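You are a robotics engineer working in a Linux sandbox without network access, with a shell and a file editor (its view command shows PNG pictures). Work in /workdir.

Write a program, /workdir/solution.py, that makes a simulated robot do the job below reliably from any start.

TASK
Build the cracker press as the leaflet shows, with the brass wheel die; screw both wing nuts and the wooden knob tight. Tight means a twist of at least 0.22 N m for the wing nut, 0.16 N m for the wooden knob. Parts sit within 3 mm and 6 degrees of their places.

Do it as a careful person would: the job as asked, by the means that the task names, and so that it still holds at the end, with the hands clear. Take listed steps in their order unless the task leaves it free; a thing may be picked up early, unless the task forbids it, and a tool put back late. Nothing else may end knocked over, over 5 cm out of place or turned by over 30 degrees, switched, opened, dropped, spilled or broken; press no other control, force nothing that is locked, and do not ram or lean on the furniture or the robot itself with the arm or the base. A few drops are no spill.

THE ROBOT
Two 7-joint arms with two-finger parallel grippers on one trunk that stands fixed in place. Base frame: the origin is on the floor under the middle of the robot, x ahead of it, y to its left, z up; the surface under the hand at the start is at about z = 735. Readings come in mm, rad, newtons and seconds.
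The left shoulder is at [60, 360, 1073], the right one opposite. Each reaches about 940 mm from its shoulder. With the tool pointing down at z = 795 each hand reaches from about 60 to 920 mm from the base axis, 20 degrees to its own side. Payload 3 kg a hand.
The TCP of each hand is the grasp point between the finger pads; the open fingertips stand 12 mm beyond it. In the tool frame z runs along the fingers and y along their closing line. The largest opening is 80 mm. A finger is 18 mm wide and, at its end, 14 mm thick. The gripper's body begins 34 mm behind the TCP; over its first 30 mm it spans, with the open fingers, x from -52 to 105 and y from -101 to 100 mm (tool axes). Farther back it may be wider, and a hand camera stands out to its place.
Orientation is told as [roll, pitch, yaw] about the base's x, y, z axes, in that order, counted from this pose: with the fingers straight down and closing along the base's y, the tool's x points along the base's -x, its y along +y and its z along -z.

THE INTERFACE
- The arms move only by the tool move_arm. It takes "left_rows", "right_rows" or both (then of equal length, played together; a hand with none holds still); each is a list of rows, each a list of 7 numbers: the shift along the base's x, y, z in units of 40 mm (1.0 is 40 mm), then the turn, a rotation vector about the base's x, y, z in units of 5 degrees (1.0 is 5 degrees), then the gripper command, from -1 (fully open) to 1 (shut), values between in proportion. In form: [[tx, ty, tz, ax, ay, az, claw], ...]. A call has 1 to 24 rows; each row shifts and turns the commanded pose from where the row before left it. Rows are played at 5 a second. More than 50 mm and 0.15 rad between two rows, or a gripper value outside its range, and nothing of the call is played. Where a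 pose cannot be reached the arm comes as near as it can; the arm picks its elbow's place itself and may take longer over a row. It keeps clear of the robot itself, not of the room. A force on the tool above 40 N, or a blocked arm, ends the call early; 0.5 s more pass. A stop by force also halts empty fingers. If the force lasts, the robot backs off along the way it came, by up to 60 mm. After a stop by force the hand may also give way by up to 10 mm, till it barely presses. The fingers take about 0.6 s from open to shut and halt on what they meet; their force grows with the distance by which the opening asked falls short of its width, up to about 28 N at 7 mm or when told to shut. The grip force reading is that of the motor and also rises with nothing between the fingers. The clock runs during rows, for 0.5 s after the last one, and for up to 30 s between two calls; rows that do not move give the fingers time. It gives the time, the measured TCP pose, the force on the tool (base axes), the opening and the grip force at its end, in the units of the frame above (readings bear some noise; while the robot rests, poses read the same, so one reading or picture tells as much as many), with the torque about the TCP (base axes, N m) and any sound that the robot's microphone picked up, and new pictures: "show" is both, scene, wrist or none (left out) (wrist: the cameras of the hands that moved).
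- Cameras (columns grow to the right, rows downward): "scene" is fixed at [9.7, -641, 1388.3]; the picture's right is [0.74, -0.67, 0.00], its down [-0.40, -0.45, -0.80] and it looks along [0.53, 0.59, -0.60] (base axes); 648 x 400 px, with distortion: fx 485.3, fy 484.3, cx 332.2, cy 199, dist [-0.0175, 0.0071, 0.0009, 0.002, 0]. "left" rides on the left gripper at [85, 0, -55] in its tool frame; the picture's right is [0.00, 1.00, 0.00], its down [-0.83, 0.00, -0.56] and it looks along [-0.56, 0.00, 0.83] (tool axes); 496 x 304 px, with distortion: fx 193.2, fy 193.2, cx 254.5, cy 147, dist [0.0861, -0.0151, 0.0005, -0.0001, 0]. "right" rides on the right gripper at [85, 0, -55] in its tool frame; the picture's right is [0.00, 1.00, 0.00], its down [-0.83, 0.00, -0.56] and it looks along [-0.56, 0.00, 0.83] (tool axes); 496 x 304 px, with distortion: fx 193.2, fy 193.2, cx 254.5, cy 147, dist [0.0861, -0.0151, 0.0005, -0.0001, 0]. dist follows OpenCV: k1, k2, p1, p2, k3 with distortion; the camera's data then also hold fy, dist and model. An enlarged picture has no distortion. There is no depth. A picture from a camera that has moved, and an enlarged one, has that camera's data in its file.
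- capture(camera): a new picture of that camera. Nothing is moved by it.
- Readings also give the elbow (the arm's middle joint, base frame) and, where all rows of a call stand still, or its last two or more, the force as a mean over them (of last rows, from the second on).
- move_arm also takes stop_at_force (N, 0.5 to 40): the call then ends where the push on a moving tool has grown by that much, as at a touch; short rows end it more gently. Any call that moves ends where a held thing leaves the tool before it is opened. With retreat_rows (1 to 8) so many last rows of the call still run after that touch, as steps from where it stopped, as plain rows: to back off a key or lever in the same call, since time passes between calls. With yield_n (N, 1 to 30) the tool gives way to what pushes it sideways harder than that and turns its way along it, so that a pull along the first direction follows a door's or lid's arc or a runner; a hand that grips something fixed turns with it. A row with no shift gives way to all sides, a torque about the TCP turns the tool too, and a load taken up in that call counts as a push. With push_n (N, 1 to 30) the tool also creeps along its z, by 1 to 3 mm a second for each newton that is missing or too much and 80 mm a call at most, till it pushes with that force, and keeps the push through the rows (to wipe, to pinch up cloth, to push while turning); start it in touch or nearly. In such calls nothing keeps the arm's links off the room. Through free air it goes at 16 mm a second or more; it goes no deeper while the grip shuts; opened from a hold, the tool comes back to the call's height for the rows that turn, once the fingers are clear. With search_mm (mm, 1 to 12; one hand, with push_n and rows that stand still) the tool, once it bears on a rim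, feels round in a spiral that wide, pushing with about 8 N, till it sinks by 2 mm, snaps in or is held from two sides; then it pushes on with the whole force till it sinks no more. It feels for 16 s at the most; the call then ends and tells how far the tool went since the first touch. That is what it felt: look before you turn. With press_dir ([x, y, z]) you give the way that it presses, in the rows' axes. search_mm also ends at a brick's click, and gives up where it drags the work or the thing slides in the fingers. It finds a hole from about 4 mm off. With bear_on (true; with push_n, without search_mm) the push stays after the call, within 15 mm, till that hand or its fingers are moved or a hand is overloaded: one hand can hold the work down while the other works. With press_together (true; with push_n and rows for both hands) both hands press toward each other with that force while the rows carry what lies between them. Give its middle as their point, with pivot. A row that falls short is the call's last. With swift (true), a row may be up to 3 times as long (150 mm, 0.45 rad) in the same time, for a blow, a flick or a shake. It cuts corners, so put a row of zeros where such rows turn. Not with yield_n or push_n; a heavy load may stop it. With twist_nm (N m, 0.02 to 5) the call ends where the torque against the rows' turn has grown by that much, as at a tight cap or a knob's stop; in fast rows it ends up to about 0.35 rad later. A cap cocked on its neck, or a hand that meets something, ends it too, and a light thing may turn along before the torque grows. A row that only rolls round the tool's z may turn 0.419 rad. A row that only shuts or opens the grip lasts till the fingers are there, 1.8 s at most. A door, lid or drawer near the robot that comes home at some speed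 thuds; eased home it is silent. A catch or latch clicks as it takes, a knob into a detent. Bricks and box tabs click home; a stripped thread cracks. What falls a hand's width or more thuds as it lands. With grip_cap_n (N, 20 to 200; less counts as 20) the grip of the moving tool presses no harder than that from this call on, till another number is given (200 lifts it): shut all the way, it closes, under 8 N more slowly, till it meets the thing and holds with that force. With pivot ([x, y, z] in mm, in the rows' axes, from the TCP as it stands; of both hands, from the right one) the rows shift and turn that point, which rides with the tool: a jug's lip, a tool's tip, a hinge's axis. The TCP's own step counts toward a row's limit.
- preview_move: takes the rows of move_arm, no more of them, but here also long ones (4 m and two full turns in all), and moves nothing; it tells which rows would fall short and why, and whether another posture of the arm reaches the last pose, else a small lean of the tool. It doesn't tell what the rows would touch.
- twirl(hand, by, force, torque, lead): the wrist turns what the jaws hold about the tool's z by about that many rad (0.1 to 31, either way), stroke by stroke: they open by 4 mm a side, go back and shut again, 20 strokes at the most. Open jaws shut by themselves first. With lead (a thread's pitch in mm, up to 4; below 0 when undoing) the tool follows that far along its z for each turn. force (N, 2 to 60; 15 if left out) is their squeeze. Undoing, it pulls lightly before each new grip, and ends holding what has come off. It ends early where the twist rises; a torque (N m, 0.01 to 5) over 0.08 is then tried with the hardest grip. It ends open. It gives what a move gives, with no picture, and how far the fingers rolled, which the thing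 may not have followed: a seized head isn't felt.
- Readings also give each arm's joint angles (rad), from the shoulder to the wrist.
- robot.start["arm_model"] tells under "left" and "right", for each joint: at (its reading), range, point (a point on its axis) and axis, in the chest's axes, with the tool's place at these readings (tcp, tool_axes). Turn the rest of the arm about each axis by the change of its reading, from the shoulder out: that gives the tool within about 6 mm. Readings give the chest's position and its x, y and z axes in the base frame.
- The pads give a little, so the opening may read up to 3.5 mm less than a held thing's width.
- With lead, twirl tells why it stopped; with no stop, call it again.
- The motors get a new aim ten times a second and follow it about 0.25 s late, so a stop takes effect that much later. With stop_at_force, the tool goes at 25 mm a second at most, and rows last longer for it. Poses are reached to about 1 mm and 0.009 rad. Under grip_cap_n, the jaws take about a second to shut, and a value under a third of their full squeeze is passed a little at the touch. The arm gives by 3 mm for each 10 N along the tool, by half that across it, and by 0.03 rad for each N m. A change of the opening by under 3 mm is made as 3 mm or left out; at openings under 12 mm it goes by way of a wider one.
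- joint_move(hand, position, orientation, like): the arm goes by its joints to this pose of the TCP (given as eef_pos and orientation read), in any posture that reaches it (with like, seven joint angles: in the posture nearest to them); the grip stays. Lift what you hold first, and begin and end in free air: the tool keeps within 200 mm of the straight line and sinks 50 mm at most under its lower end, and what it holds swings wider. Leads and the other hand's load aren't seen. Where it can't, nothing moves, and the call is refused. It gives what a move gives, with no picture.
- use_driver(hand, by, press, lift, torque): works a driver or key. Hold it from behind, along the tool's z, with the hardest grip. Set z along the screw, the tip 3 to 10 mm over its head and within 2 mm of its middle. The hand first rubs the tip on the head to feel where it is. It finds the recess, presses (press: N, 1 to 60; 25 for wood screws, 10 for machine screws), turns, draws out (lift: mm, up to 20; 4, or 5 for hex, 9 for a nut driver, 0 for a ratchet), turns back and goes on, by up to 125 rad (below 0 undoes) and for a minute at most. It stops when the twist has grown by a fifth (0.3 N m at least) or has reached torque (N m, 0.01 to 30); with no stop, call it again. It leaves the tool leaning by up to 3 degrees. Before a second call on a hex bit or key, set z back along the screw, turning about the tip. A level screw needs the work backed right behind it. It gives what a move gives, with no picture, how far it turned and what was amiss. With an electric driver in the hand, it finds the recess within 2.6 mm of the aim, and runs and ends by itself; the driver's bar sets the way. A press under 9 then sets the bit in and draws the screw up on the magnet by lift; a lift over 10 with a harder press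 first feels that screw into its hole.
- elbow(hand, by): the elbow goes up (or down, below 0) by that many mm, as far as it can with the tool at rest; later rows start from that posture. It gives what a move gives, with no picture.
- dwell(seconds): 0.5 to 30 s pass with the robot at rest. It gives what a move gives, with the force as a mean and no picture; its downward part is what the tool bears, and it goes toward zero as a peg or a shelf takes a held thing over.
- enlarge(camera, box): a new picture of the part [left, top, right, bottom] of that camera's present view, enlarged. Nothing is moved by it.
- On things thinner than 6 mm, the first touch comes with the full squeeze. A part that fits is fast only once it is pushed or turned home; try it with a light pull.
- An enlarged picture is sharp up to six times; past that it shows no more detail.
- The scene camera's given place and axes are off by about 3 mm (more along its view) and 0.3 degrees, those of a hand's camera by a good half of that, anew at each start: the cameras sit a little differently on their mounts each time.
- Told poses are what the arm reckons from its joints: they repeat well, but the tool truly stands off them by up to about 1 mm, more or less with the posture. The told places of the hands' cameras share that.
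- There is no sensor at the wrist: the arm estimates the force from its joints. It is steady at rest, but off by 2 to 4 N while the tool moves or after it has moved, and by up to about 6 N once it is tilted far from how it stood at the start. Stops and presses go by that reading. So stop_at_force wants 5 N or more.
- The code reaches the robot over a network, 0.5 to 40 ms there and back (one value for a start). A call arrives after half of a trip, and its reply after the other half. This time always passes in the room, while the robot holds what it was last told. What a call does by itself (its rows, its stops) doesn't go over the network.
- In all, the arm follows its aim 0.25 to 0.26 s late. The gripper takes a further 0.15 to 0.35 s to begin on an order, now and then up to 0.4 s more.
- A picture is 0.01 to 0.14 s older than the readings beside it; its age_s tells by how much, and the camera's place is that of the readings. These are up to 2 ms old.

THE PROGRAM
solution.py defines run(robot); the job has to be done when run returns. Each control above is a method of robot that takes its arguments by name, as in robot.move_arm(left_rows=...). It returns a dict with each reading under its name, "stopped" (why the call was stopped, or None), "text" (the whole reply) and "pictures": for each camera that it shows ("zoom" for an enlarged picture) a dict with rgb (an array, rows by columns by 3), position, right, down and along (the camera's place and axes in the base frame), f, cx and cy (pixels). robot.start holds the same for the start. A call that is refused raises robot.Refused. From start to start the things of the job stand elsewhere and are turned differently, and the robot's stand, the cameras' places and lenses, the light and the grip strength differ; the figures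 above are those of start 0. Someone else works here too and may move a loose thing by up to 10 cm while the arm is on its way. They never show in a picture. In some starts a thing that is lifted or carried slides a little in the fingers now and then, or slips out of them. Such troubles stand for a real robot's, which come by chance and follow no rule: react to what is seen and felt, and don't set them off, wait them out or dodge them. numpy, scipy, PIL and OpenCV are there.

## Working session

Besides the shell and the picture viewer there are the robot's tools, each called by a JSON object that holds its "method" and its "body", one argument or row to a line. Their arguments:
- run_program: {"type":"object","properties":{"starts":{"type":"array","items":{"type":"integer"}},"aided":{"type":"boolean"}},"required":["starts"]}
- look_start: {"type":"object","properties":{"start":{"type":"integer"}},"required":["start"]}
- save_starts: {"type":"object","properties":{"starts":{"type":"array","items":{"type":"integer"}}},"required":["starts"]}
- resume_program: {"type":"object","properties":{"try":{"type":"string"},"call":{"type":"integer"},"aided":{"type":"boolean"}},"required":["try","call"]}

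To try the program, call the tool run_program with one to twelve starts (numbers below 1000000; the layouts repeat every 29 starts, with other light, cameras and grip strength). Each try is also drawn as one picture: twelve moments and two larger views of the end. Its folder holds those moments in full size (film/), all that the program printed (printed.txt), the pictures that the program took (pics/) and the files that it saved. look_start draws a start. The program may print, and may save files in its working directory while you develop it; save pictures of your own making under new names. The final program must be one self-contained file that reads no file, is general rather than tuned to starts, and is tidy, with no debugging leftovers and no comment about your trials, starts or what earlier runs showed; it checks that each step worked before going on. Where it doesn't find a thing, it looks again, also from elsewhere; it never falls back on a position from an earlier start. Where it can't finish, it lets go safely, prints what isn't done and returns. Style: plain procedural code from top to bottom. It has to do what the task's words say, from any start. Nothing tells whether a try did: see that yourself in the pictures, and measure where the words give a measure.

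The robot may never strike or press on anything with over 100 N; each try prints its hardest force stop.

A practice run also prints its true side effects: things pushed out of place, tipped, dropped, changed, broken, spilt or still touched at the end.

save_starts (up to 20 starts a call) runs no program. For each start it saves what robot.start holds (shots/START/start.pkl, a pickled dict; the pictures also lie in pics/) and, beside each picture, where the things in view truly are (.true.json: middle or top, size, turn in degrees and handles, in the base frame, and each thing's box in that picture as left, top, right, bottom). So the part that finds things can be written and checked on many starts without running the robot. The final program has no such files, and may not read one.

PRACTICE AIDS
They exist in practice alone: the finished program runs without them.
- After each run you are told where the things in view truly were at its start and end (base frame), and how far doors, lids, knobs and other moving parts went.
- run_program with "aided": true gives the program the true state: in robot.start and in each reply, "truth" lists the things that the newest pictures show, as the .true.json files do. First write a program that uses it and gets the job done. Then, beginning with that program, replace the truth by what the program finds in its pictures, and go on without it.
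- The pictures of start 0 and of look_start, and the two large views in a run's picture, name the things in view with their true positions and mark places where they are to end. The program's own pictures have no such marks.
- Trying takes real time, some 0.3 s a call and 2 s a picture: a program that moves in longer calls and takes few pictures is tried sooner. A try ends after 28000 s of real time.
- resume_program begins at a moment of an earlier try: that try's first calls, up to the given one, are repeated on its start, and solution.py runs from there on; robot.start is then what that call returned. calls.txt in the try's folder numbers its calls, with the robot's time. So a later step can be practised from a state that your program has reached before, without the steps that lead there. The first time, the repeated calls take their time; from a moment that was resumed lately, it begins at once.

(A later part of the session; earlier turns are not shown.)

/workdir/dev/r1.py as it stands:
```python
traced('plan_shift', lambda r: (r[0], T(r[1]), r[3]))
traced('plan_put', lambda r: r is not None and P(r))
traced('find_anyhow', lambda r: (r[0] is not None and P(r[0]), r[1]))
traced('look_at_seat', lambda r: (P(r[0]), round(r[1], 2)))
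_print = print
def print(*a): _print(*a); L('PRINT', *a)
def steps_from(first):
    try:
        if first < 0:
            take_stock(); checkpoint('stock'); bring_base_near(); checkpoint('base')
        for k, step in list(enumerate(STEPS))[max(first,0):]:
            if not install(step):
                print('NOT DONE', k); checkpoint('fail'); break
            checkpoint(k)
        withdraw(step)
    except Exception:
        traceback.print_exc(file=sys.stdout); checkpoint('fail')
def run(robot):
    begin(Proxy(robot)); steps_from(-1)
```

View /workdir/dev/m.png

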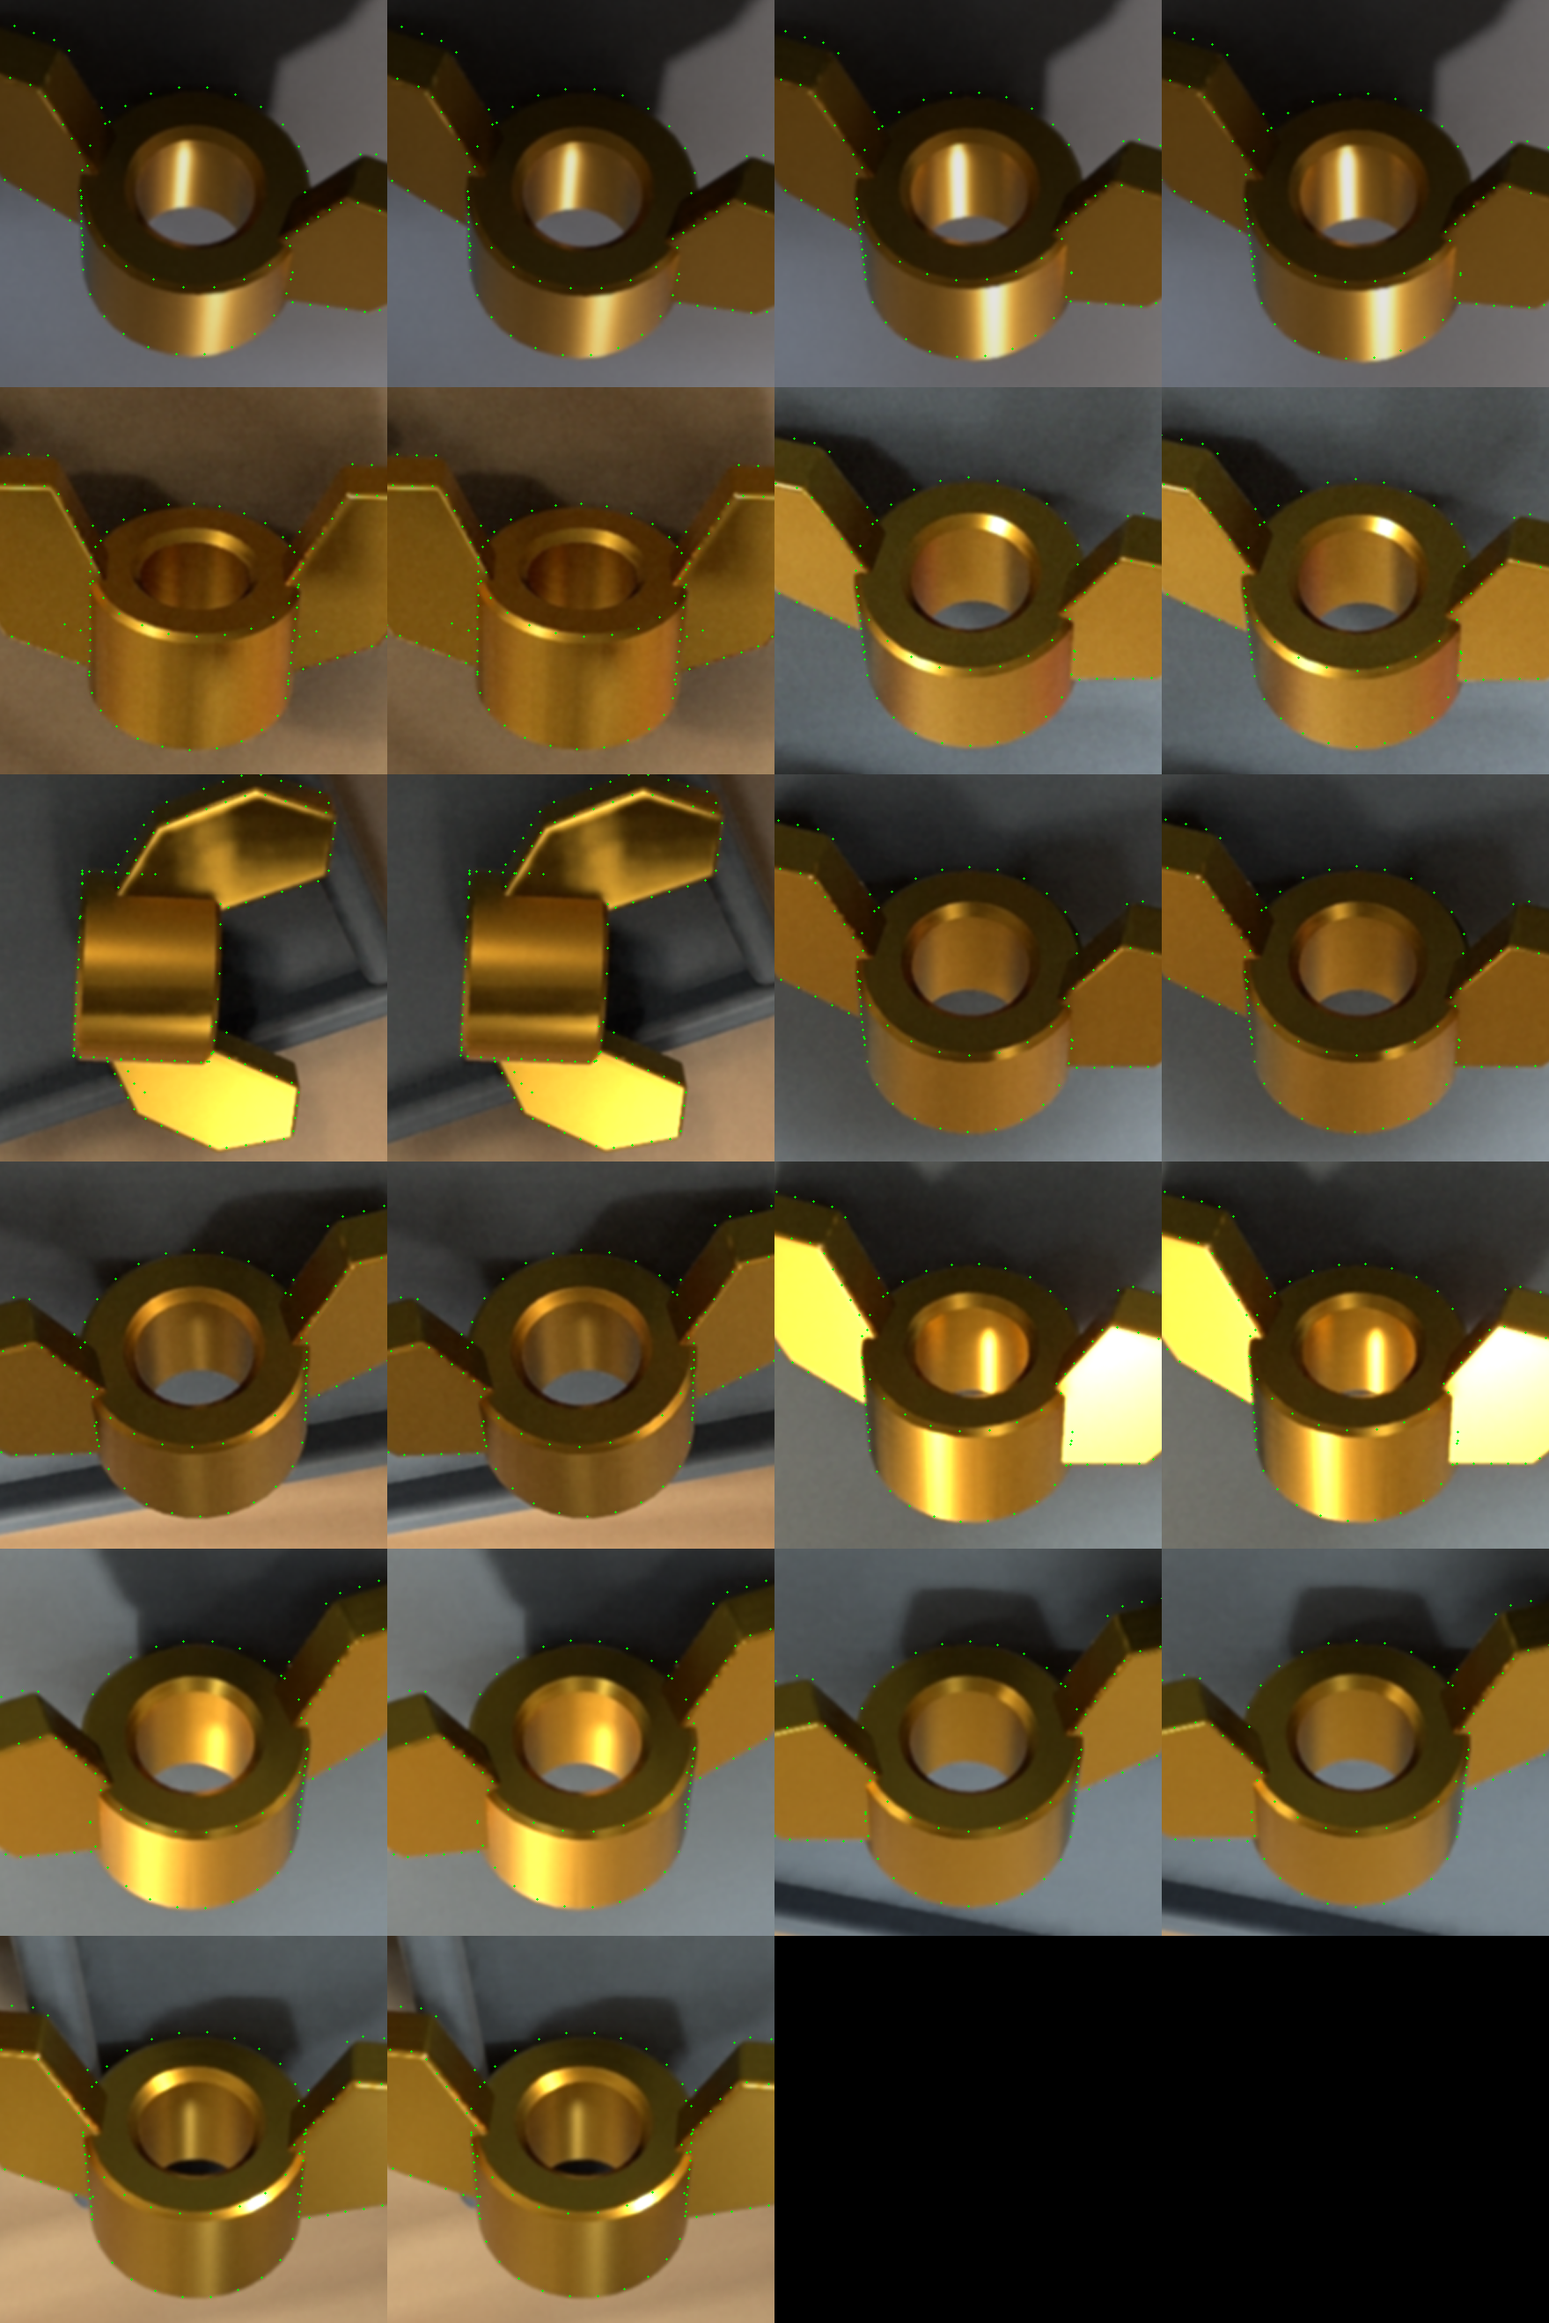

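```bash
cd /workdir/dev && wc -l p*.py hook.py r1.py && cat p1_shapes.py p2_vision.py
```

```text
  260 p1_shapes.py
  297 p2_vision.py
  216 p3_motion.py
  147 p4_look.py
   91 p5_take.py
  204 p6_build.py
  169 p7_shift.py
   51 p8_seek.py
   74 p9_job.py
   26 plan.py
   61 hook.py
   19 r1.py
 1615 total
"""Builds the cracker press in the order of its leaflet. Lengths are in mm; poses are 4 x 4 matrices."""
from itertools import product
from types import SimpleNamespace

import cv2
import numpy as np
from scipy.spatial import cKDTree
from scipy.spatial.distance import cdist
from scipy.spatial.transform import Rotation

cv2.setNumThreads(1)

TABLE = 735.0
TRAY_FLOOR = 6.0
POST_X, POST_TOP = 56.0, 191.0
HANDS = ('left', 'right')

now = SimpleNamespace()  # the robot, its last reading and what is known of the things


# ---------------------------------------------------------------- poses

def shift(x=0.0, y=0.0, z=0.0):
    pose = np.eye(4)
    pose[:3, 3] = x, y, z
    return pose


def turn(axis, degrees):
    c, s = np.cos(np.radians(degrees)), np.sin(np.radians(degrees))
    i, j = {'x': (1, 2), 'y': (2, 0), 'z': (0, 1)}[axis]
    pose = np.eye(4)
    pose[i, i], pose[i, j], pose[j, i], pose[j, j] = c, -s, s, c
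    return pose


def inverse(pose):
    back = np.eye(4)
    back[:3, :3] = pose[:3, :3].T
    back[:3, 3] = -pose[:3, :3].T @ pose[:3, 3]
    return back


def apply(pose, points):
    return np.asarray(points, float) @ pose[:3, :3].T + pose[:3, 3]


def unit(vectors):
    return vectors / np.maximum(np.linalg.norm(vectors, axis=-1, keepdims=True), 1e-9)


def wrap(degrees, period=360.0):
    return (degrees + period / 2) % period - period / 2


def heading(pose):
    return np.degrees(np.arctan2(pose[1, 0], pose[0, 0]))


def tilt(pose):
    return np.degrees(np.arccos(np.clip(pose[2, 2], -1, 1)))


def apart(a, b):
    """The level distance between two poses."""
    return np.linalg.norm(a[:2, 3] - b[:2, 3])


def upright(pose, pivot=(0, 0, 0)):
    """A pose without its tilt, turned about a point of its own."""
    return shift(*apply(pose, pivot)) @ turn('z', heading(pose)) @ shift(*-np.array(pivot, float))


def at_height(pose, z):
    return shift(z=z - pose[2, 3]) @ pose


def neighbours(pose, by):
    return [pose @ shift(x, y) for x, y in ((by, 0), (-by, 0), (0, by), (0, -by))]


def best_of(results):
    """The result, a pose with its score, that scores highest."""
    return max(results, key=lambda result: result[1])


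DOWN = turn('y', 180)


# ---------------------------------------------------------------- shapes of the things

def block(x0, x1, y0, y1, z0, z1, frame=np.eye(4)):
    middle = shift((x0 + x1) / 2, (y0 + y1) / 2, (z0 + z1) / 2)
    return False, frame @ middle, np.abs([x1 - x0, y1 - y0, z1 - z0]) / 2


def cylinder(r, z0, z1, x=0.0, y=0.0, frame=np.eye(4)):
    return True, frame @ shift(x, y, (z0 + z1) / 2), np.array([r, r, (z1 - z0) / 2])


def line(a, b, spacing=2.0):
    """Points along an edge, each followed by the edge's direction."""
    a, b = np.array(a, float), np.array(b, float)
    n = max(2, int(np.linalg.norm(b - a) / spacing))
    points = a + (np.arange(n)[:, None] + 0.5) / n * (b - a)
    return np.hstack([points, np.tile(unit(b - a), (n, 1))])


def chain(corners, spacing=2.0):
    return np.vstack([line(a, b, spacing) for a, b in zip(corners, corners[1:])])


def rectangle(x, y, z, spacing=4.0):
    return chain([(x, y, z), (-x, y, z), (-x, -y, z), (x, -y, z), (x, y, z)], spacing)


def circle(r, z, x=0.0, n=48):
    a = np.arange(n) * 2 * np.pi / n
    return np.column_stack([x + r * np.cos(a), r * np.sin(a), np.full(n, z), -np.sin(a), np.cos(a), np.zeros(n)])


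def skin(solid, spacing):
    """Points all over the surface of a solid."""
    is_round, frame, half = solid
    x, y, z = (np.linspace(-h, h, 2 + int(2 * h / spacing)) for h in half)
    if is_round:
        rings = [(half[0], h) for h in z] + [(r, h) for r in x[(x > 0) & (x < half[0])] for h in z[[0, -1]]]
        points = np.vstack([circle(r, h, n=max(8, int(2 * np.pi * r / spacing)))[:, :3] for r, h in rings])
    else:
        points = np.stack(np.meshgrid(x, y, z), -1).reshape(-1, 3)
        points = points[(np.abs(points) > half - 1e-6).any(1)]
    return apply(frame, points)


def shape(solids, edges, tubes, colour, face, period=0, spacing=5.0, yaws=None):
    """A thing's model. Solids hide and obstruct; edges and the flanks of tubes (r, z0, z1, x) are matched in
    pictures; face holds points of the thing's colour; period is its symmetry about z (0: round), and yaws the range
    of headings in which it is sought."""
    return dict(solids=solids, edges=np.vstack(edges), tubes=tubes, colour=colour, face=np.vstack(face)[:, :3],
                period=period, yaws=yaws or (0, period), skin=np.vstack([skin(s, spacing) for s in solids]))


def face_of(model, pose):
    """Points that show a model's colour; those of a round thing on its side lie along its axis."""
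    is_round, _, half = model['solids'][0]
    if is_round and 45 < tilt(pose) < 135 and model is not SHAPES['nut']:
        return apply(pose, line((0, 0, 1), (0, 0, 2 * half[2] - 1), half[2] / 6)[:, :3])
    return apply(pose, model['face'] * (1, 1, tilt(pose) < 135))


def tube(r, bore, height, colour):
    core = [line((0, 0, 0), (0, 0, height), 3)] if colour == 'black' else []
    return shape([cylinder(r, 0, height)], [circle(r - 0.25, height), circle(bore, height, n=32), circle(r, 0)],
                 [(r, 0, height, 0)], colour, [circle((r + bore) / 2, height, n=16)] + core)


def disc(colour):
    return shape([cylinder(24, 0, 10)], [circle(23.6, 10, n=64), circle(24, 0.4, n=32)], (), colour,
                 [circle(20, 10, n=16)])


def tray(fittings):
    rims = [block(-125, 125, 136 * s, 140 * s, 0, 10.5) for s in (-1, 1)]
    rims += [block(121 * s, 125 * s, -140, 140, 0, 10.5) for s in (-1, 1)]
    return shape(rims + fittings, [rectangle(125, 140, 12, 10), rectangle(125, 140, 0, 10)], (), 'slate',
                 [rectangle(110, 125, 6, 20)], 360, 6, (-135, -45))


def wing(side):
    outline = [(8.5, 2.8), (15.2, 6.2), (18.8, 14), (17, 21), (11, 21), (7.3, 12)]
    return np.vstack([chain([(side * x, y, z) for x, z in outline], 1.5) for y in (-2, 2)])


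SIDES = (-1, 1)
SHEET = turn('y', 26.8)
SHAPES = {
    'base': shape([block(-84.8, 84.8, -54.7, 54.7, 0, 15), cylinder(32.5, 15, 22)]
                  + [cylinder(r, 15, z, s * POST_X) for r, z in ((3.8, POST_TOP - 3), (3, POST_TOP)) for s in SIDES],
                  [rectangle(84.8, 54.7, 15, 8), rectangle(85, 55, 1.3, 12)]
                  + [circle(2.9, POST_TOP, s * POST_X, 24) for s in SIDES],
                  [(r, z0, z1, s * POST_X) for r, z0, z1 in ((3.73, 22, 160), (3.94, 165, 187)) for s in SIDES], 'red',
                  [rectangle(77, 47, 15, 12), rectangle(40, 38, 15, 12)], 180),
    'dish': shape([cylinder(27.3, 0, 18), cylinder(28.5, 12, 18)],
                  [circle(28.5, 18, n=64), circle(27, 18, n=32), circle(27.3, 0, n=32)], (), 'steel',
                  [circle(20, 18, n=12), circle(8, 18, n=4)]),
    'black spacer': tube(8.95, 5.15, 46, 'black'),
    'white spacer': tube(8.95, 5.15, 90, 'white'),
    'holder': shape([block(-70, 70, -28.6, 28.6, 0, 8), cylinder(28.7, 8, 25)],
                    [rectangle(70, 28.6, 8), rectangle(70, 28.6, 0, 8), circle(28.7, 25), circle(25.9, 25)]
                    + [circle(4.8, 8, s * POST_X, 20) for s in SIDES], (), 'steel',
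                    [line((42 * s, -22, 8), (42 * s, 22, 8), 6) for s in SIDES], 180),
    'die': disc('brass'),
    'spare die': disc('steel'),
    'barrel': tube(24, 21, 80, 'steel'),
    'plunger': shape([cylinder(20, 0, 14), block(-4.75, 4.75, -4.75, 4.75, 14, 128), cylinder(3.8, 128, 140)],
                     [circle(19.7, 14), circle(20, 0, n=24), rectangle(4.75, 4.75, 128, 1.5), circle(3.6, 139, n=16)]
                     + [line((4.75 * a, 4.75 * b, 14), (4.75 * a, 4.75 * b, 128), 6) for a in SIDES for b in SIDES],
                     [(3.7, 128, 139, 0)], 'white', [circle(14, 14, n=16)], 90),
    'top plate': shape([block(-70, 70, -26, 26, 0, 12)],
                       [rectangle(70, 26, 12), rectangle(70, 26, 0, 6), rectangle(5.5, 5.5, 12, 2)]
                       + [circle(5, 12, s * POST_X, 16) for s in SIDES], (), 'red',
                       [rectangle(64, 19, 12, 10)], 180),
    'nut': shape([cylinder(8.3, 0, 12)] + [block(8 * s, 17 * s, -2, 2, 7, 21) for s in SIDES],
                 [circle(8.3, 12, n=24), circle(8.3, 0, n=24), wing(-1), wing(1)], [(8.3, 0, 12, 0)], 'brass',
                 [line((10 * s, 0, 8), (15 * s, 0, 18), 3) for s in SIDES] + [circle(6.5, 9, n=6)], 180, 3),
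    'ring': tube(15, 7.8, 14, 'blue'),
    'knob': shape([cylinder(11, 0, 18), cylinder(21, 19, 38)], [circle(11, 0, n=24)], [(11, 0, 16, 0)], 'beech',
                  [circle(16, 39, n=12), circle(6, 41, n=4)]),
    'left tray': tray([block(x - 4, x + 4, y - 20, y + 20, 6, 14) for x in (-75, 5) for y in (-20, 80)]
                      + [cylinder(3.5, 6, 24, x, -95) for x in (-85, -20)]),
    'right tray': tray([cylinder(16, 6, 12, x, -20) for x in (-78, 0)]),
    'leaflet': shape([block(0, 1, -210, 210, 0, 297, SHEET)],
                     [chain(apply(SHEET, [(0, 210, 297), (0, 210, 0), (0, -210, 0), (0, -210, 297)]), 8)], (),
                     'white', [apply(SHEET, line((0, -200, 4), (0, 200, 4), 10)[:, :3])], 360, 12, (-45, 45)),
}
KNOB_HEAD = np.array([(21, 19), (24, 24), (24, 32), (20, 38), (10, 41)])


def fingers(opening):
    """The solids of both fingers in the tool's frame."""
    solids = []
    for s in SIDES:
        face = shift(y=s * opening / 2)
        solids += [block(-9, 9, 0, 14 * s, -5, 12.5, face), block(-10.5, 10.5, 10 * s, 24 * s, -34, -22, face),
                   block(-10, 10, -3.5, 3.5, -21, 0, face @ shift(0, 11.5 * s, -4) @ turn('x', 27 * s))]
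    return solids


def finger_shape(opening):
    ridges = [((8.2, 2, 9.9), (8.2, 13, 9.9)), ((-9.3, 0.4, -2.9), (-9.3, 0.4, 1.6)),
              ((8.7, 14.4, -2.4), (8.7, 14.4, 8.6)), ((8.7, 9.6, -2.4), (8.7, 9.6, 8.6)),
              ((8.7, 15.5, -5.4), (9.7, 21.5, -15.4)), ((7.7, 9.8, -4.4), (-8.3, 9.8, -4.4))]
    edges = [line(*[(x, s * (opening / 2 + y), z) for x, y, z in ends], 0.7) for ends in ridges for s in SIDES]
    return dict(solids=[], edges=np.vstack(edges), tubes=())


def placed(solids, pose):
    return [(is_round, pose @ frame, half) for is_round, frame, half in solids]


def solids_of(things):
    return [solid for thing in things for solid in placed(SHAPES[thing['kind']]['solids'], thing['pose'])]


def points_of(things):
    return np.vstack([np.zeros((0, 3))] + [apply(thing['pose'], SHAPES[thing['kind']]['skin']) for thing in things])


def height_of(kind):
    return SHAPES[kind]['skin'][:, 2].max()


def middle(kind, pose):
    return apply(pose, (0, 0, height_of(kind) / 2))


def resting(kind, lean, floor):
    """The pose of a thing that is tipped by lean about its x, with its middle over the origin, on a floor."""
    pose = turn('x', lean) @ shift(z=-height_of(kind) / 2)
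    return shift(z=floor - apply(pose, SHAPES[kind]['skin'])[:, 2].min()) @ pose

# ---------------------------------------------------------------- pictures

WOOD = np.array([1.22, 1.0, 0.8])
# Each colour's range of warmth, of yellowness and of brightness, with the table's wood at 0.4, 0 and 1.
COLOURS = {'red': ((0.35, 9), (-9, -0.3), (0, 9)), 'brass': ((0.3, 9), (0.32, 9), (0, 9)),
           'beech': ((0.6, 0.95), (0.03, 0.22), (0.5, 9)), 'blue': ((-9, -0.45), (-9, 9), (0, 9)),
           'slate': ((-0.3, -0.07), (-0.1, 0.1), (0, 9)), 'black': ((-0.1, 0.4), (-0.1, 0.1), (0, 0.55)),
           'white': ((0.0, 0.28), (-0.1, 0.1), (0.85, 9)), 'steel': ((0.02, 0.25), (-0.1, 0.1), (0, 9))}
CELL = 2.5
ON_SUPPORTS = ('die', 'spare die', 'holder', 'top plate')
# By how much a thing is tipped when it lies on its side.
LYING = {'nut': 90, 'ring': 90, 'black spacer': 90, 'white spacer': 90, 'barrel': 90, 'die': 90, 'dish': 90,
         'plunger': 97, 'knob': 118}


def make_view(picture, camera, screen, wood):
    """A picture without distortion or colour cast (wood is the table's colour in it), with its gradients, its camera
    and a mask of the pixels that none of the solids in screen covers."""
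    rows, columns = picture['rgb'].shape[:2]
    lens = np.array([[picture['f'], 0, picture['cx']], [0, picture.get('fy', picture['f']), picture['cy']], [0, 0, 1]])
    bend = np.array(picture.get('dist', np.zeros(5)), float)
    source = cv2.initUndistortRectifyMap(lens, bend, None, lens, (columns, rows), cv2.CV_32FC2)[0]
    rgb = cv2.GaussianBlur(pick(picture['rgb'].astype(np.float32), source), (0, 0), 0.9) * np.float32(WOOD / wood)
    clear = ((source > 2) & (source < (columns - 3, rows - 3))).all(2).astype(np.uint8)
    view = dict(rgb=rgb, clear=clear, matrix=lens @ inverse(camera)[:3], eye=camera[:3, 3], f=lens[0, 0],
                dx=cv2.Sobel(rgb, -1, 1, 0) / 8, dy=cv2.Sobel(rgb, -1, 0, 1) / 8)
    return masked(view, screen, 1)


def masked(view, solids, margin):
    """A view without the pixels that show some solids."""
    clear = view['clear'].copy()
    for is_round, frame, half in solids:
        pixels, depth = project(view, skin((is_round, frame, half + margin), 8))
        if (depth > 5).any():
            cv2.fillConvexPoly(clear, cv2.convexHull(pixels[depth > 5].round().astype(np.int32)), 0)
    return dict(view, clear=clear)


def project(view, points):
    """The pixels of points, and their depths."""
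    q = points @ view['matrix'][:, :3].T + view['matrix'][:, 3]
    return q[..., :2] / np.maximum(q[..., 2:], 1e-3), q[..., 2]


def pick(image, pixels):
    pixels = pixels.astype(np.float32)
    return cv2.remap(image, pixels[..., 0], pixels[..., 1], cv2.INTER_LINEAR, borderMode=cv2.BORDER_REPLICATE)


def ramp(x, low, high):
    return np.clip((x - low) / (high - low), 0, 1)


def likeness(rgb, colour):
    """How well pixels match a named colour, from 0 to 1."""
    r, g, b = (np.log(rgb[..., i] + 0.04) for i in range(3))
    match = 1.0
    for value, (low, high), soft in zip((r - b, 2 * g - r - b, rgb.mean(-1)), COLOURS[colour], (0.12, 0.15, 0.3)):
        match = match * ramp(value, low - soft, low) * ramp(value, high + soft, high)
    return match


def hidden(points, eye, solids, slack):
    """Which points lie behind or in one of the solids, each grown by slack."""
    behind = np.zeros(len(points), bool)
    for is_round, frame, half in solids:
        half = half + slack
        start = (points - frame[:3, 3]) @ frame[:3, :3]
        ray = (eye - points) @ frame[:3, :3] + 1e-9
        low, high = (-half - start) / ray, (half - start) / ray
        enter, leave = np.minimum(low, high), np.maximum(low, high)
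        if is_round:
            a, b = (ray[:, :2] ** 2).sum(1), (ray[:, :2] * start[:, :2]).sum(1)
            root = np.sqrt(np.maximum(b * b - a * ((start[:, :2] ** 2).sum(1) - half[0] ** 2), 0))
            enter[:, :2], leave[:, :2] = ((-b - root) / a)[:, None], ((-b + root) / a)[:, None]
        behind |= np.maximum(enter.max(1), 0) < np.minimum(leave.min(1), 1)
    return behind


def in_sight(view, points, others):
    pixels, depth = project(view, points)
    rows, columns = view['clear'].shape
    u, v = np.clip(pixels.round(), 0, (columns - 1, rows - 1)).astype(int).T
    seen = (depth > 20) & (view['clear'][v, u] > 0)
    seen[seen] = ~hidden(points[seen], view['eye'], others, 1.0)
    return seen


def outline(model, eye):
    """The edge points of a model that an eye can see, with their directions, all in the model's frame."""
    edges = [model['edges']]
    for r, z0, z1, x in model['tubes']:
        away = np.hypot(eye[0] - x, eye[1])
        if away > 1.5 * r:
            for a in np.arctan2(eye[1], eye[0] - x) + np.arccos(r / away) * np.array(SIDES):
                foot = (x + r * np.cos(a), r * np.sin(a))
                edges.append(line((*foot, z0), (*foot, z1), max(1.2, (z1 - z0) / 24)))
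    edges = np.vstack(edges)
    edges = edges[~hidden(edges[:, :3], eye, model['solids'], -0.35)]
    if model is SHAPES['knob']:
        rims = np.array([circle(r, z, n=64) for r, z in KNOB_HEAD])
        sight = unit(rims[1, :, :3] - eye)
        outward = np.cross(sight, rims[1, :, 3:])
        outward *= np.sign((outward * (rims[1, :, :3] - (0, 0, 28))).sum(1, keepdims=True))
        outermost = ((rims[..., :3] - eye) * outward).sum(2).argmax(0)
        edges = np.vstack([edges, rims[outermost, np.arange(64)]])
    return edges


def seen_outline(model, pose, view, others):
    edges = outline(model, apply(inverse(pose), view['eye']))
    return edges[in_sight(view, apply(pose, edges[:, :3]), others)]


def nearest_edges(view, points, directions, reach):
    """For each point the picture's edge across it: its way in the picture, how far off it is (mm), its strength."""
    pixels, depth = project(view, points)
    along = unit(project(view, points + 0.1 * directions)[0] - pixels)
    across = along[:, ::-1] * (1, -1)
    scale = view['f'] / depth
    span = np.maximum(reach * scale, 1.5)[:, None]
    steps = np.linspace(-1, 1, 2 * int(np.clip(span.max(), 4, 30)) + 1)
    probes = pixels[:, None] + (span * steps)[..., None] * across[:, None]
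    dx, dy = (sum(pick(view[key], probes + k * along[:, None]) for k in (-1.5, 0, 1.5)) / 3 for key in ('dx', 'dy'))
    normal, lengthwise = (np.linalg.norm(dx * v[:, :1, None] + dy * v[:, 1:, None], axis=2) for v in (across, along))
    strength = np.maximum(normal - lengthwise, 0)
    inner = strength[:, 1:-1]
    peaks = (inner >= strength[:, :-2]) & (inner > strength[:, 2:])
    merit = peaks * inner / (inner + 0.06) * np.exp(-1.5 * steps[1:-1] ** 2)
    best, rows = merit.argmax(1) + 1, np.arange(len(points))
    before, top, after = (strength[rows, best + k] for k in (-1, 0, 1))
    between = np.clip((after - before) / (2 * np.maximum(2 * top - before - after, 1e-6)), -0.5, 0.5)
    offset = (steps[best] + between * (steps[1] - steps[0])) * span[:, 0] / scale
    slope = across @ view['matrix'][:2, :3] - (across * pixels).sum(1, keepdims=True) * view['matrix'][2, :3]
    return slope / view['f'], offset, ramp(top, 0.012, 0.06) * (merit.max(1) > 0), 1 / scale


def fit(model, pose, views, freedom, reach, others=(), axes=None, pivot=None):
    """Moves a model until its edges lie on those of the views. Freedom is the expected error of the first pose: three
    shifts (mm) and three turns (degrees) in axes, about pivot. Gives the pose and a score from 0 to 1."""
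    axes = np.eye(3) if axes is None else axes[:3, :3]
    pivot = pose[:3, 3] if pivot is None else np.array(pivot, float)
    spread = np.maximum(np.array(freedom, float), 1e-3) * np.repeat([1, np.pi / 180], 3)
    state, first, score = np.zeros(6), pose, 0.0
    for k, span in enumerate(np.r_[np.geomspace(reach, 0.8, 6), 0.8, 0.8]):
        if k % 3 == 0:
            edges = [seen_outline(model, pose, view, list(others)) for view in views]
        if sum(map(len, edges)) < 12:
            return first, 0.0
        rows = []
        for view, seen in zip(views, edges):
            if len(seen):
                points = apply(pose, seen[:, :3])
                slope, offset, strength, grain = nearest_edges(view, points, seen[:, 3:] @ pose[:3, :3].T, span)
                lever = np.cross(points - pivot - axes @ state[:3], slope)
                rows.append(np.column_stack([slope @ axes, lever @ axes, offset, strength, grain]))
        rows = np.vstack(rows)
        jacobian, (offset, strength, grain) = rows[:, :6], rows[:, 6:].T
        score = np.mean(strength * np.exp(-(offset / np.hypot(0.6, grain)) ** 2))
        noise, step = np.hypot(0.25 * span, 0.6 * grain), np.zeros(6)
        for _ in range(4):
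            weight = strength / (1 + ((offset - jacobian @ step) / (1.5 * noise)) ** 2) / noise ** 2 * 30 / len(rows)
            step = np.linalg.solve(jacobian.T * weight @ jacobian + np.diag(spread ** -2),
                                   jacobian.T * weight @ offset - state / spread ** 2)
        state += step
        motion = shift(*pivot + axes @ state[:3])
        motion[:3, :3] = Rotation.from_rotvec(axes @ state[3:]).as_matrix()
        pose = motion @ shift(*-pivot) @ first
    return pose, score


def colour_match(model, pose, views, others=()):
    """How well the places of a model's face have its colour in the views, from 0 to 1; fairly well if all are hidden."""
    points, found = face_of(model, pose), []
    for view in views:
        seen = points[in_sight(view, points, list(others))]
        if len(seen):
            found.append(likeness(pick(view['rgb'], project(view, seen)[0][None])[0], model['colour']))
    return np.concatenate(found).mean() if found else 0.7


def from_above(views, height, colour, area):
    """The views laid on a level plane and averaged: maps of a colour and of the edges' directions (angle doubled)."""
    x, y = np.meshgrid(np.arange(*area[:2], CELL), np.arange(*area[2:], CELL), indexing='ij')
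    cells = np.stack([x, y, np.full_like(x, height)], -1).astype(np.float32)
    maps, total = 0.0, 0.05
    for view in views:
        pixels, depth = project(view, cells)
        pixels = np.clip(pixels, -9, 9999)
        clear = cv2.erode(pick(view['clear'], pixels), np.ones((3, 3), np.uint8)) * (depth > 20)
        weight = clear * np.minimum(view['f'] * CELL / np.maximum(depth, 20), 1.5) ** 3
        rgb = pick(view['rgb'], pixels)
        gx, gy = cv2.Sobel(rgb, -1, 0, 1) / 8, cv2.Sobel(rgb, -1, 1, 0) / 8
        energy = (gx * gx + gy * gy).sum(2) + 0.004
        layers = [likeness(rgb, colour), (gx * gx - gy * gy).sum(2) / energy, (2 * gx * gy).sum(2) / energy]
        maps, total = maps + weight * np.array(layers), total + weight
    return cells, (maps / total).astype(np.float32)


def stencil(points, values):
    """Values at level places as a square kernel of map cells."""
    cells = np.round(points[:, :2] / CELL).astype(int)
    n = np.abs(cells).max()
    kernel = np.zeros((2 * n + 1, 2 * n + 1), np.float32)
    np.add.at(kernel, tuple((cells + n).T), values / len(points))
    return kernel


def candidates(model, rest, views, area, taken, count):
    """The poses, away from the points taken, where the views look most like the top of a model that rests so."""
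    face = face_of(model, rest)
    edges = outline(model, inverse(rest)[:3, :3] @ (0, 0, 2000))
    points, directions = apply(rest, edges[:, :3]), edges[:, 3:] @ rest[:3, :3].T
    height = np.median(face[:, 2])
    off_level = np.abs(points[:, 2] - height) + 99 * (np.abs(directions[:, 2]) > 0.5)
    near = off_level < max(9, np.percentile(off_level, 10) + 1)
    points, normals = points[near], np.arctan2(directions[near, 0], -directions[near, 1])
    cells, (colour, *field) = from_above(views, height, model['colour'], area)
    first, last = model['yaws'] if tilt(rest) < 45 or tilt(rest) > 135 else (0, 360)
    yaws = np.arange(first, last + 1, np.clip(400 / np.abs(points[:, :2]).max(), 2, 30))
    scores = []
    for yaw in yaws:
        doubled = 2 * (normals + np.radians(yaw))
        edge = sum(cv2.filter2D(layer, -1, stencil(apply(turn('z', yaw), points), part(doubled)))
                   for layer, part in zip(field, (np.cos, np.sin)))
        tint = cv2.filter2D(colour, -1, stencil(apply(turn('z', yaw), face), np.ones(len(face))))
        scores.append(tint * (np.maximum(edge, 0) + (0.02 if model['colour'] in ('steel', 'white') else 0.3)))
    best, found = np.max(scores, 0), []
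    if len(taken):
        best[cKDTree(taken[:, :2]).query(cells[..., :2], distance_upper_bound=8)[0] < 8] = 0
    for _ in range(count):
        i, j = np.unravel_index(best.argmax(), best.shape)
        if best[i, j] > 0.02:
            found.append(shift(*cells[i, j, :2]) @ turn('z', yaws[np.argmax([s[i, j] for s in scores])]) @ rest)
        best[np.hypot(*(cells[..., :2] - cells[i, j, :2]).T).T < 0.7 * np.abs(points[:, :2]).max() + 8] = 0
    return found


def freedom_of(kind, pose, slack):
    """How far a resting thing's pose may be off, in its level axes, if its place is known to within slack."""
    lying = tilt(pose) > 45
    sway = 5 if kind in ('holder', 'top plate') else 0
    return [slack, slack, min(slack, 5), sway, 12 if lying else sway, 2 * slack * (lying or SHAPES[kind]['period'] > 0)]


def floor_at(point):
    """The height of the table, or of a tray's floor, under a point."""
    inside = [np.abs(apply(inverse(thing['pose']), point)[:2]) < (125, 140)
              for thing in now.things if 'tray' in thing['kind']]
    return TABLE + TRAY_FLOOR * any(map(all, inside))


def settle(kind, pose, views, slack, others):
    """Fits a resting thing to the views, on the floor if it is near it. Gives its pose, without the roll of a thing
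    that lies on its side, and the score of its edges."""
    model = SHAPES[kind]
    freedom = freedom_of(kind, pose, slack)
    pose, score = fit(model, pose, views, freedom, slack, others, turn('z', heading(pose)), middle(kind, pose))
    points = apply(pose, model['skin'])
    lowest = points[points[:, 2].argmin()]
    drop = pose[2, 3] - TABLE if 'tray' in kind else lowest[2] - floor_at(lowest)
    if -13 < drop < 5 and score > 0.25 and kind not in ON_SUPPORTS:
        pose, freedom[2] = shift(z=-drop) @ pose, 0.3
        pose, score = fit(model, pose, views, freedom, 3, others, turn('z', heading(pose)), middle(kind, pose))
    if 45 < tilt(pose) < 135 and kind in LYING:
        pose = pose @ turn('z', -np.degrees(np.arctan2(pose[2, 0], pose[2, 1])))
    return pose, score


def share_seen(kind, pose, views, others):
    """The largest share of a thing that one of the views has in sight."""
    points = SHAPES[kind]['skin']
    return max(in_sight(view, apply(pose, points[::len(points) // 100 + 1]), others).mean() for view in views)


def match(kind, pose, views, slack, others):
    """Like settle, but the score also tells whether the colour is right and enough is seen."""
    pose, score = settle(kind, pose, views, slack, others)
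    if score > 0.1:
        score *= colour_match(SHAPES[kind], pose, views, others) * ramp(share_seen(kind, pose, views, others), 0.1, 0.4)
    return pose, score


def find(kind, rests, views, area, known):
    """The best pose for a kind of thing that is none of the known things, with its score."""
    others = solids_of(known)
    taken = points_of([thing for thing in known if ('tray' in thing['kind']) == ('tray' in kind)])
    views = [masked(view, solids_of([thing for thing in known if thing['kind'] == 'leaflet']), 8) for view in views]
    lists = [candidates(SHAPES[kind], rest, views, area, taken, 12) for rest in rests]
    best = None, 0.0
    for rank in range(12):
        if rank < 4 or best[1] < 0.45:
            found = [match(kind, poses[rank], views, 6, others) for poses in lists if rank < len(poses)]
            best = best_of([best] + found)
    return best
```

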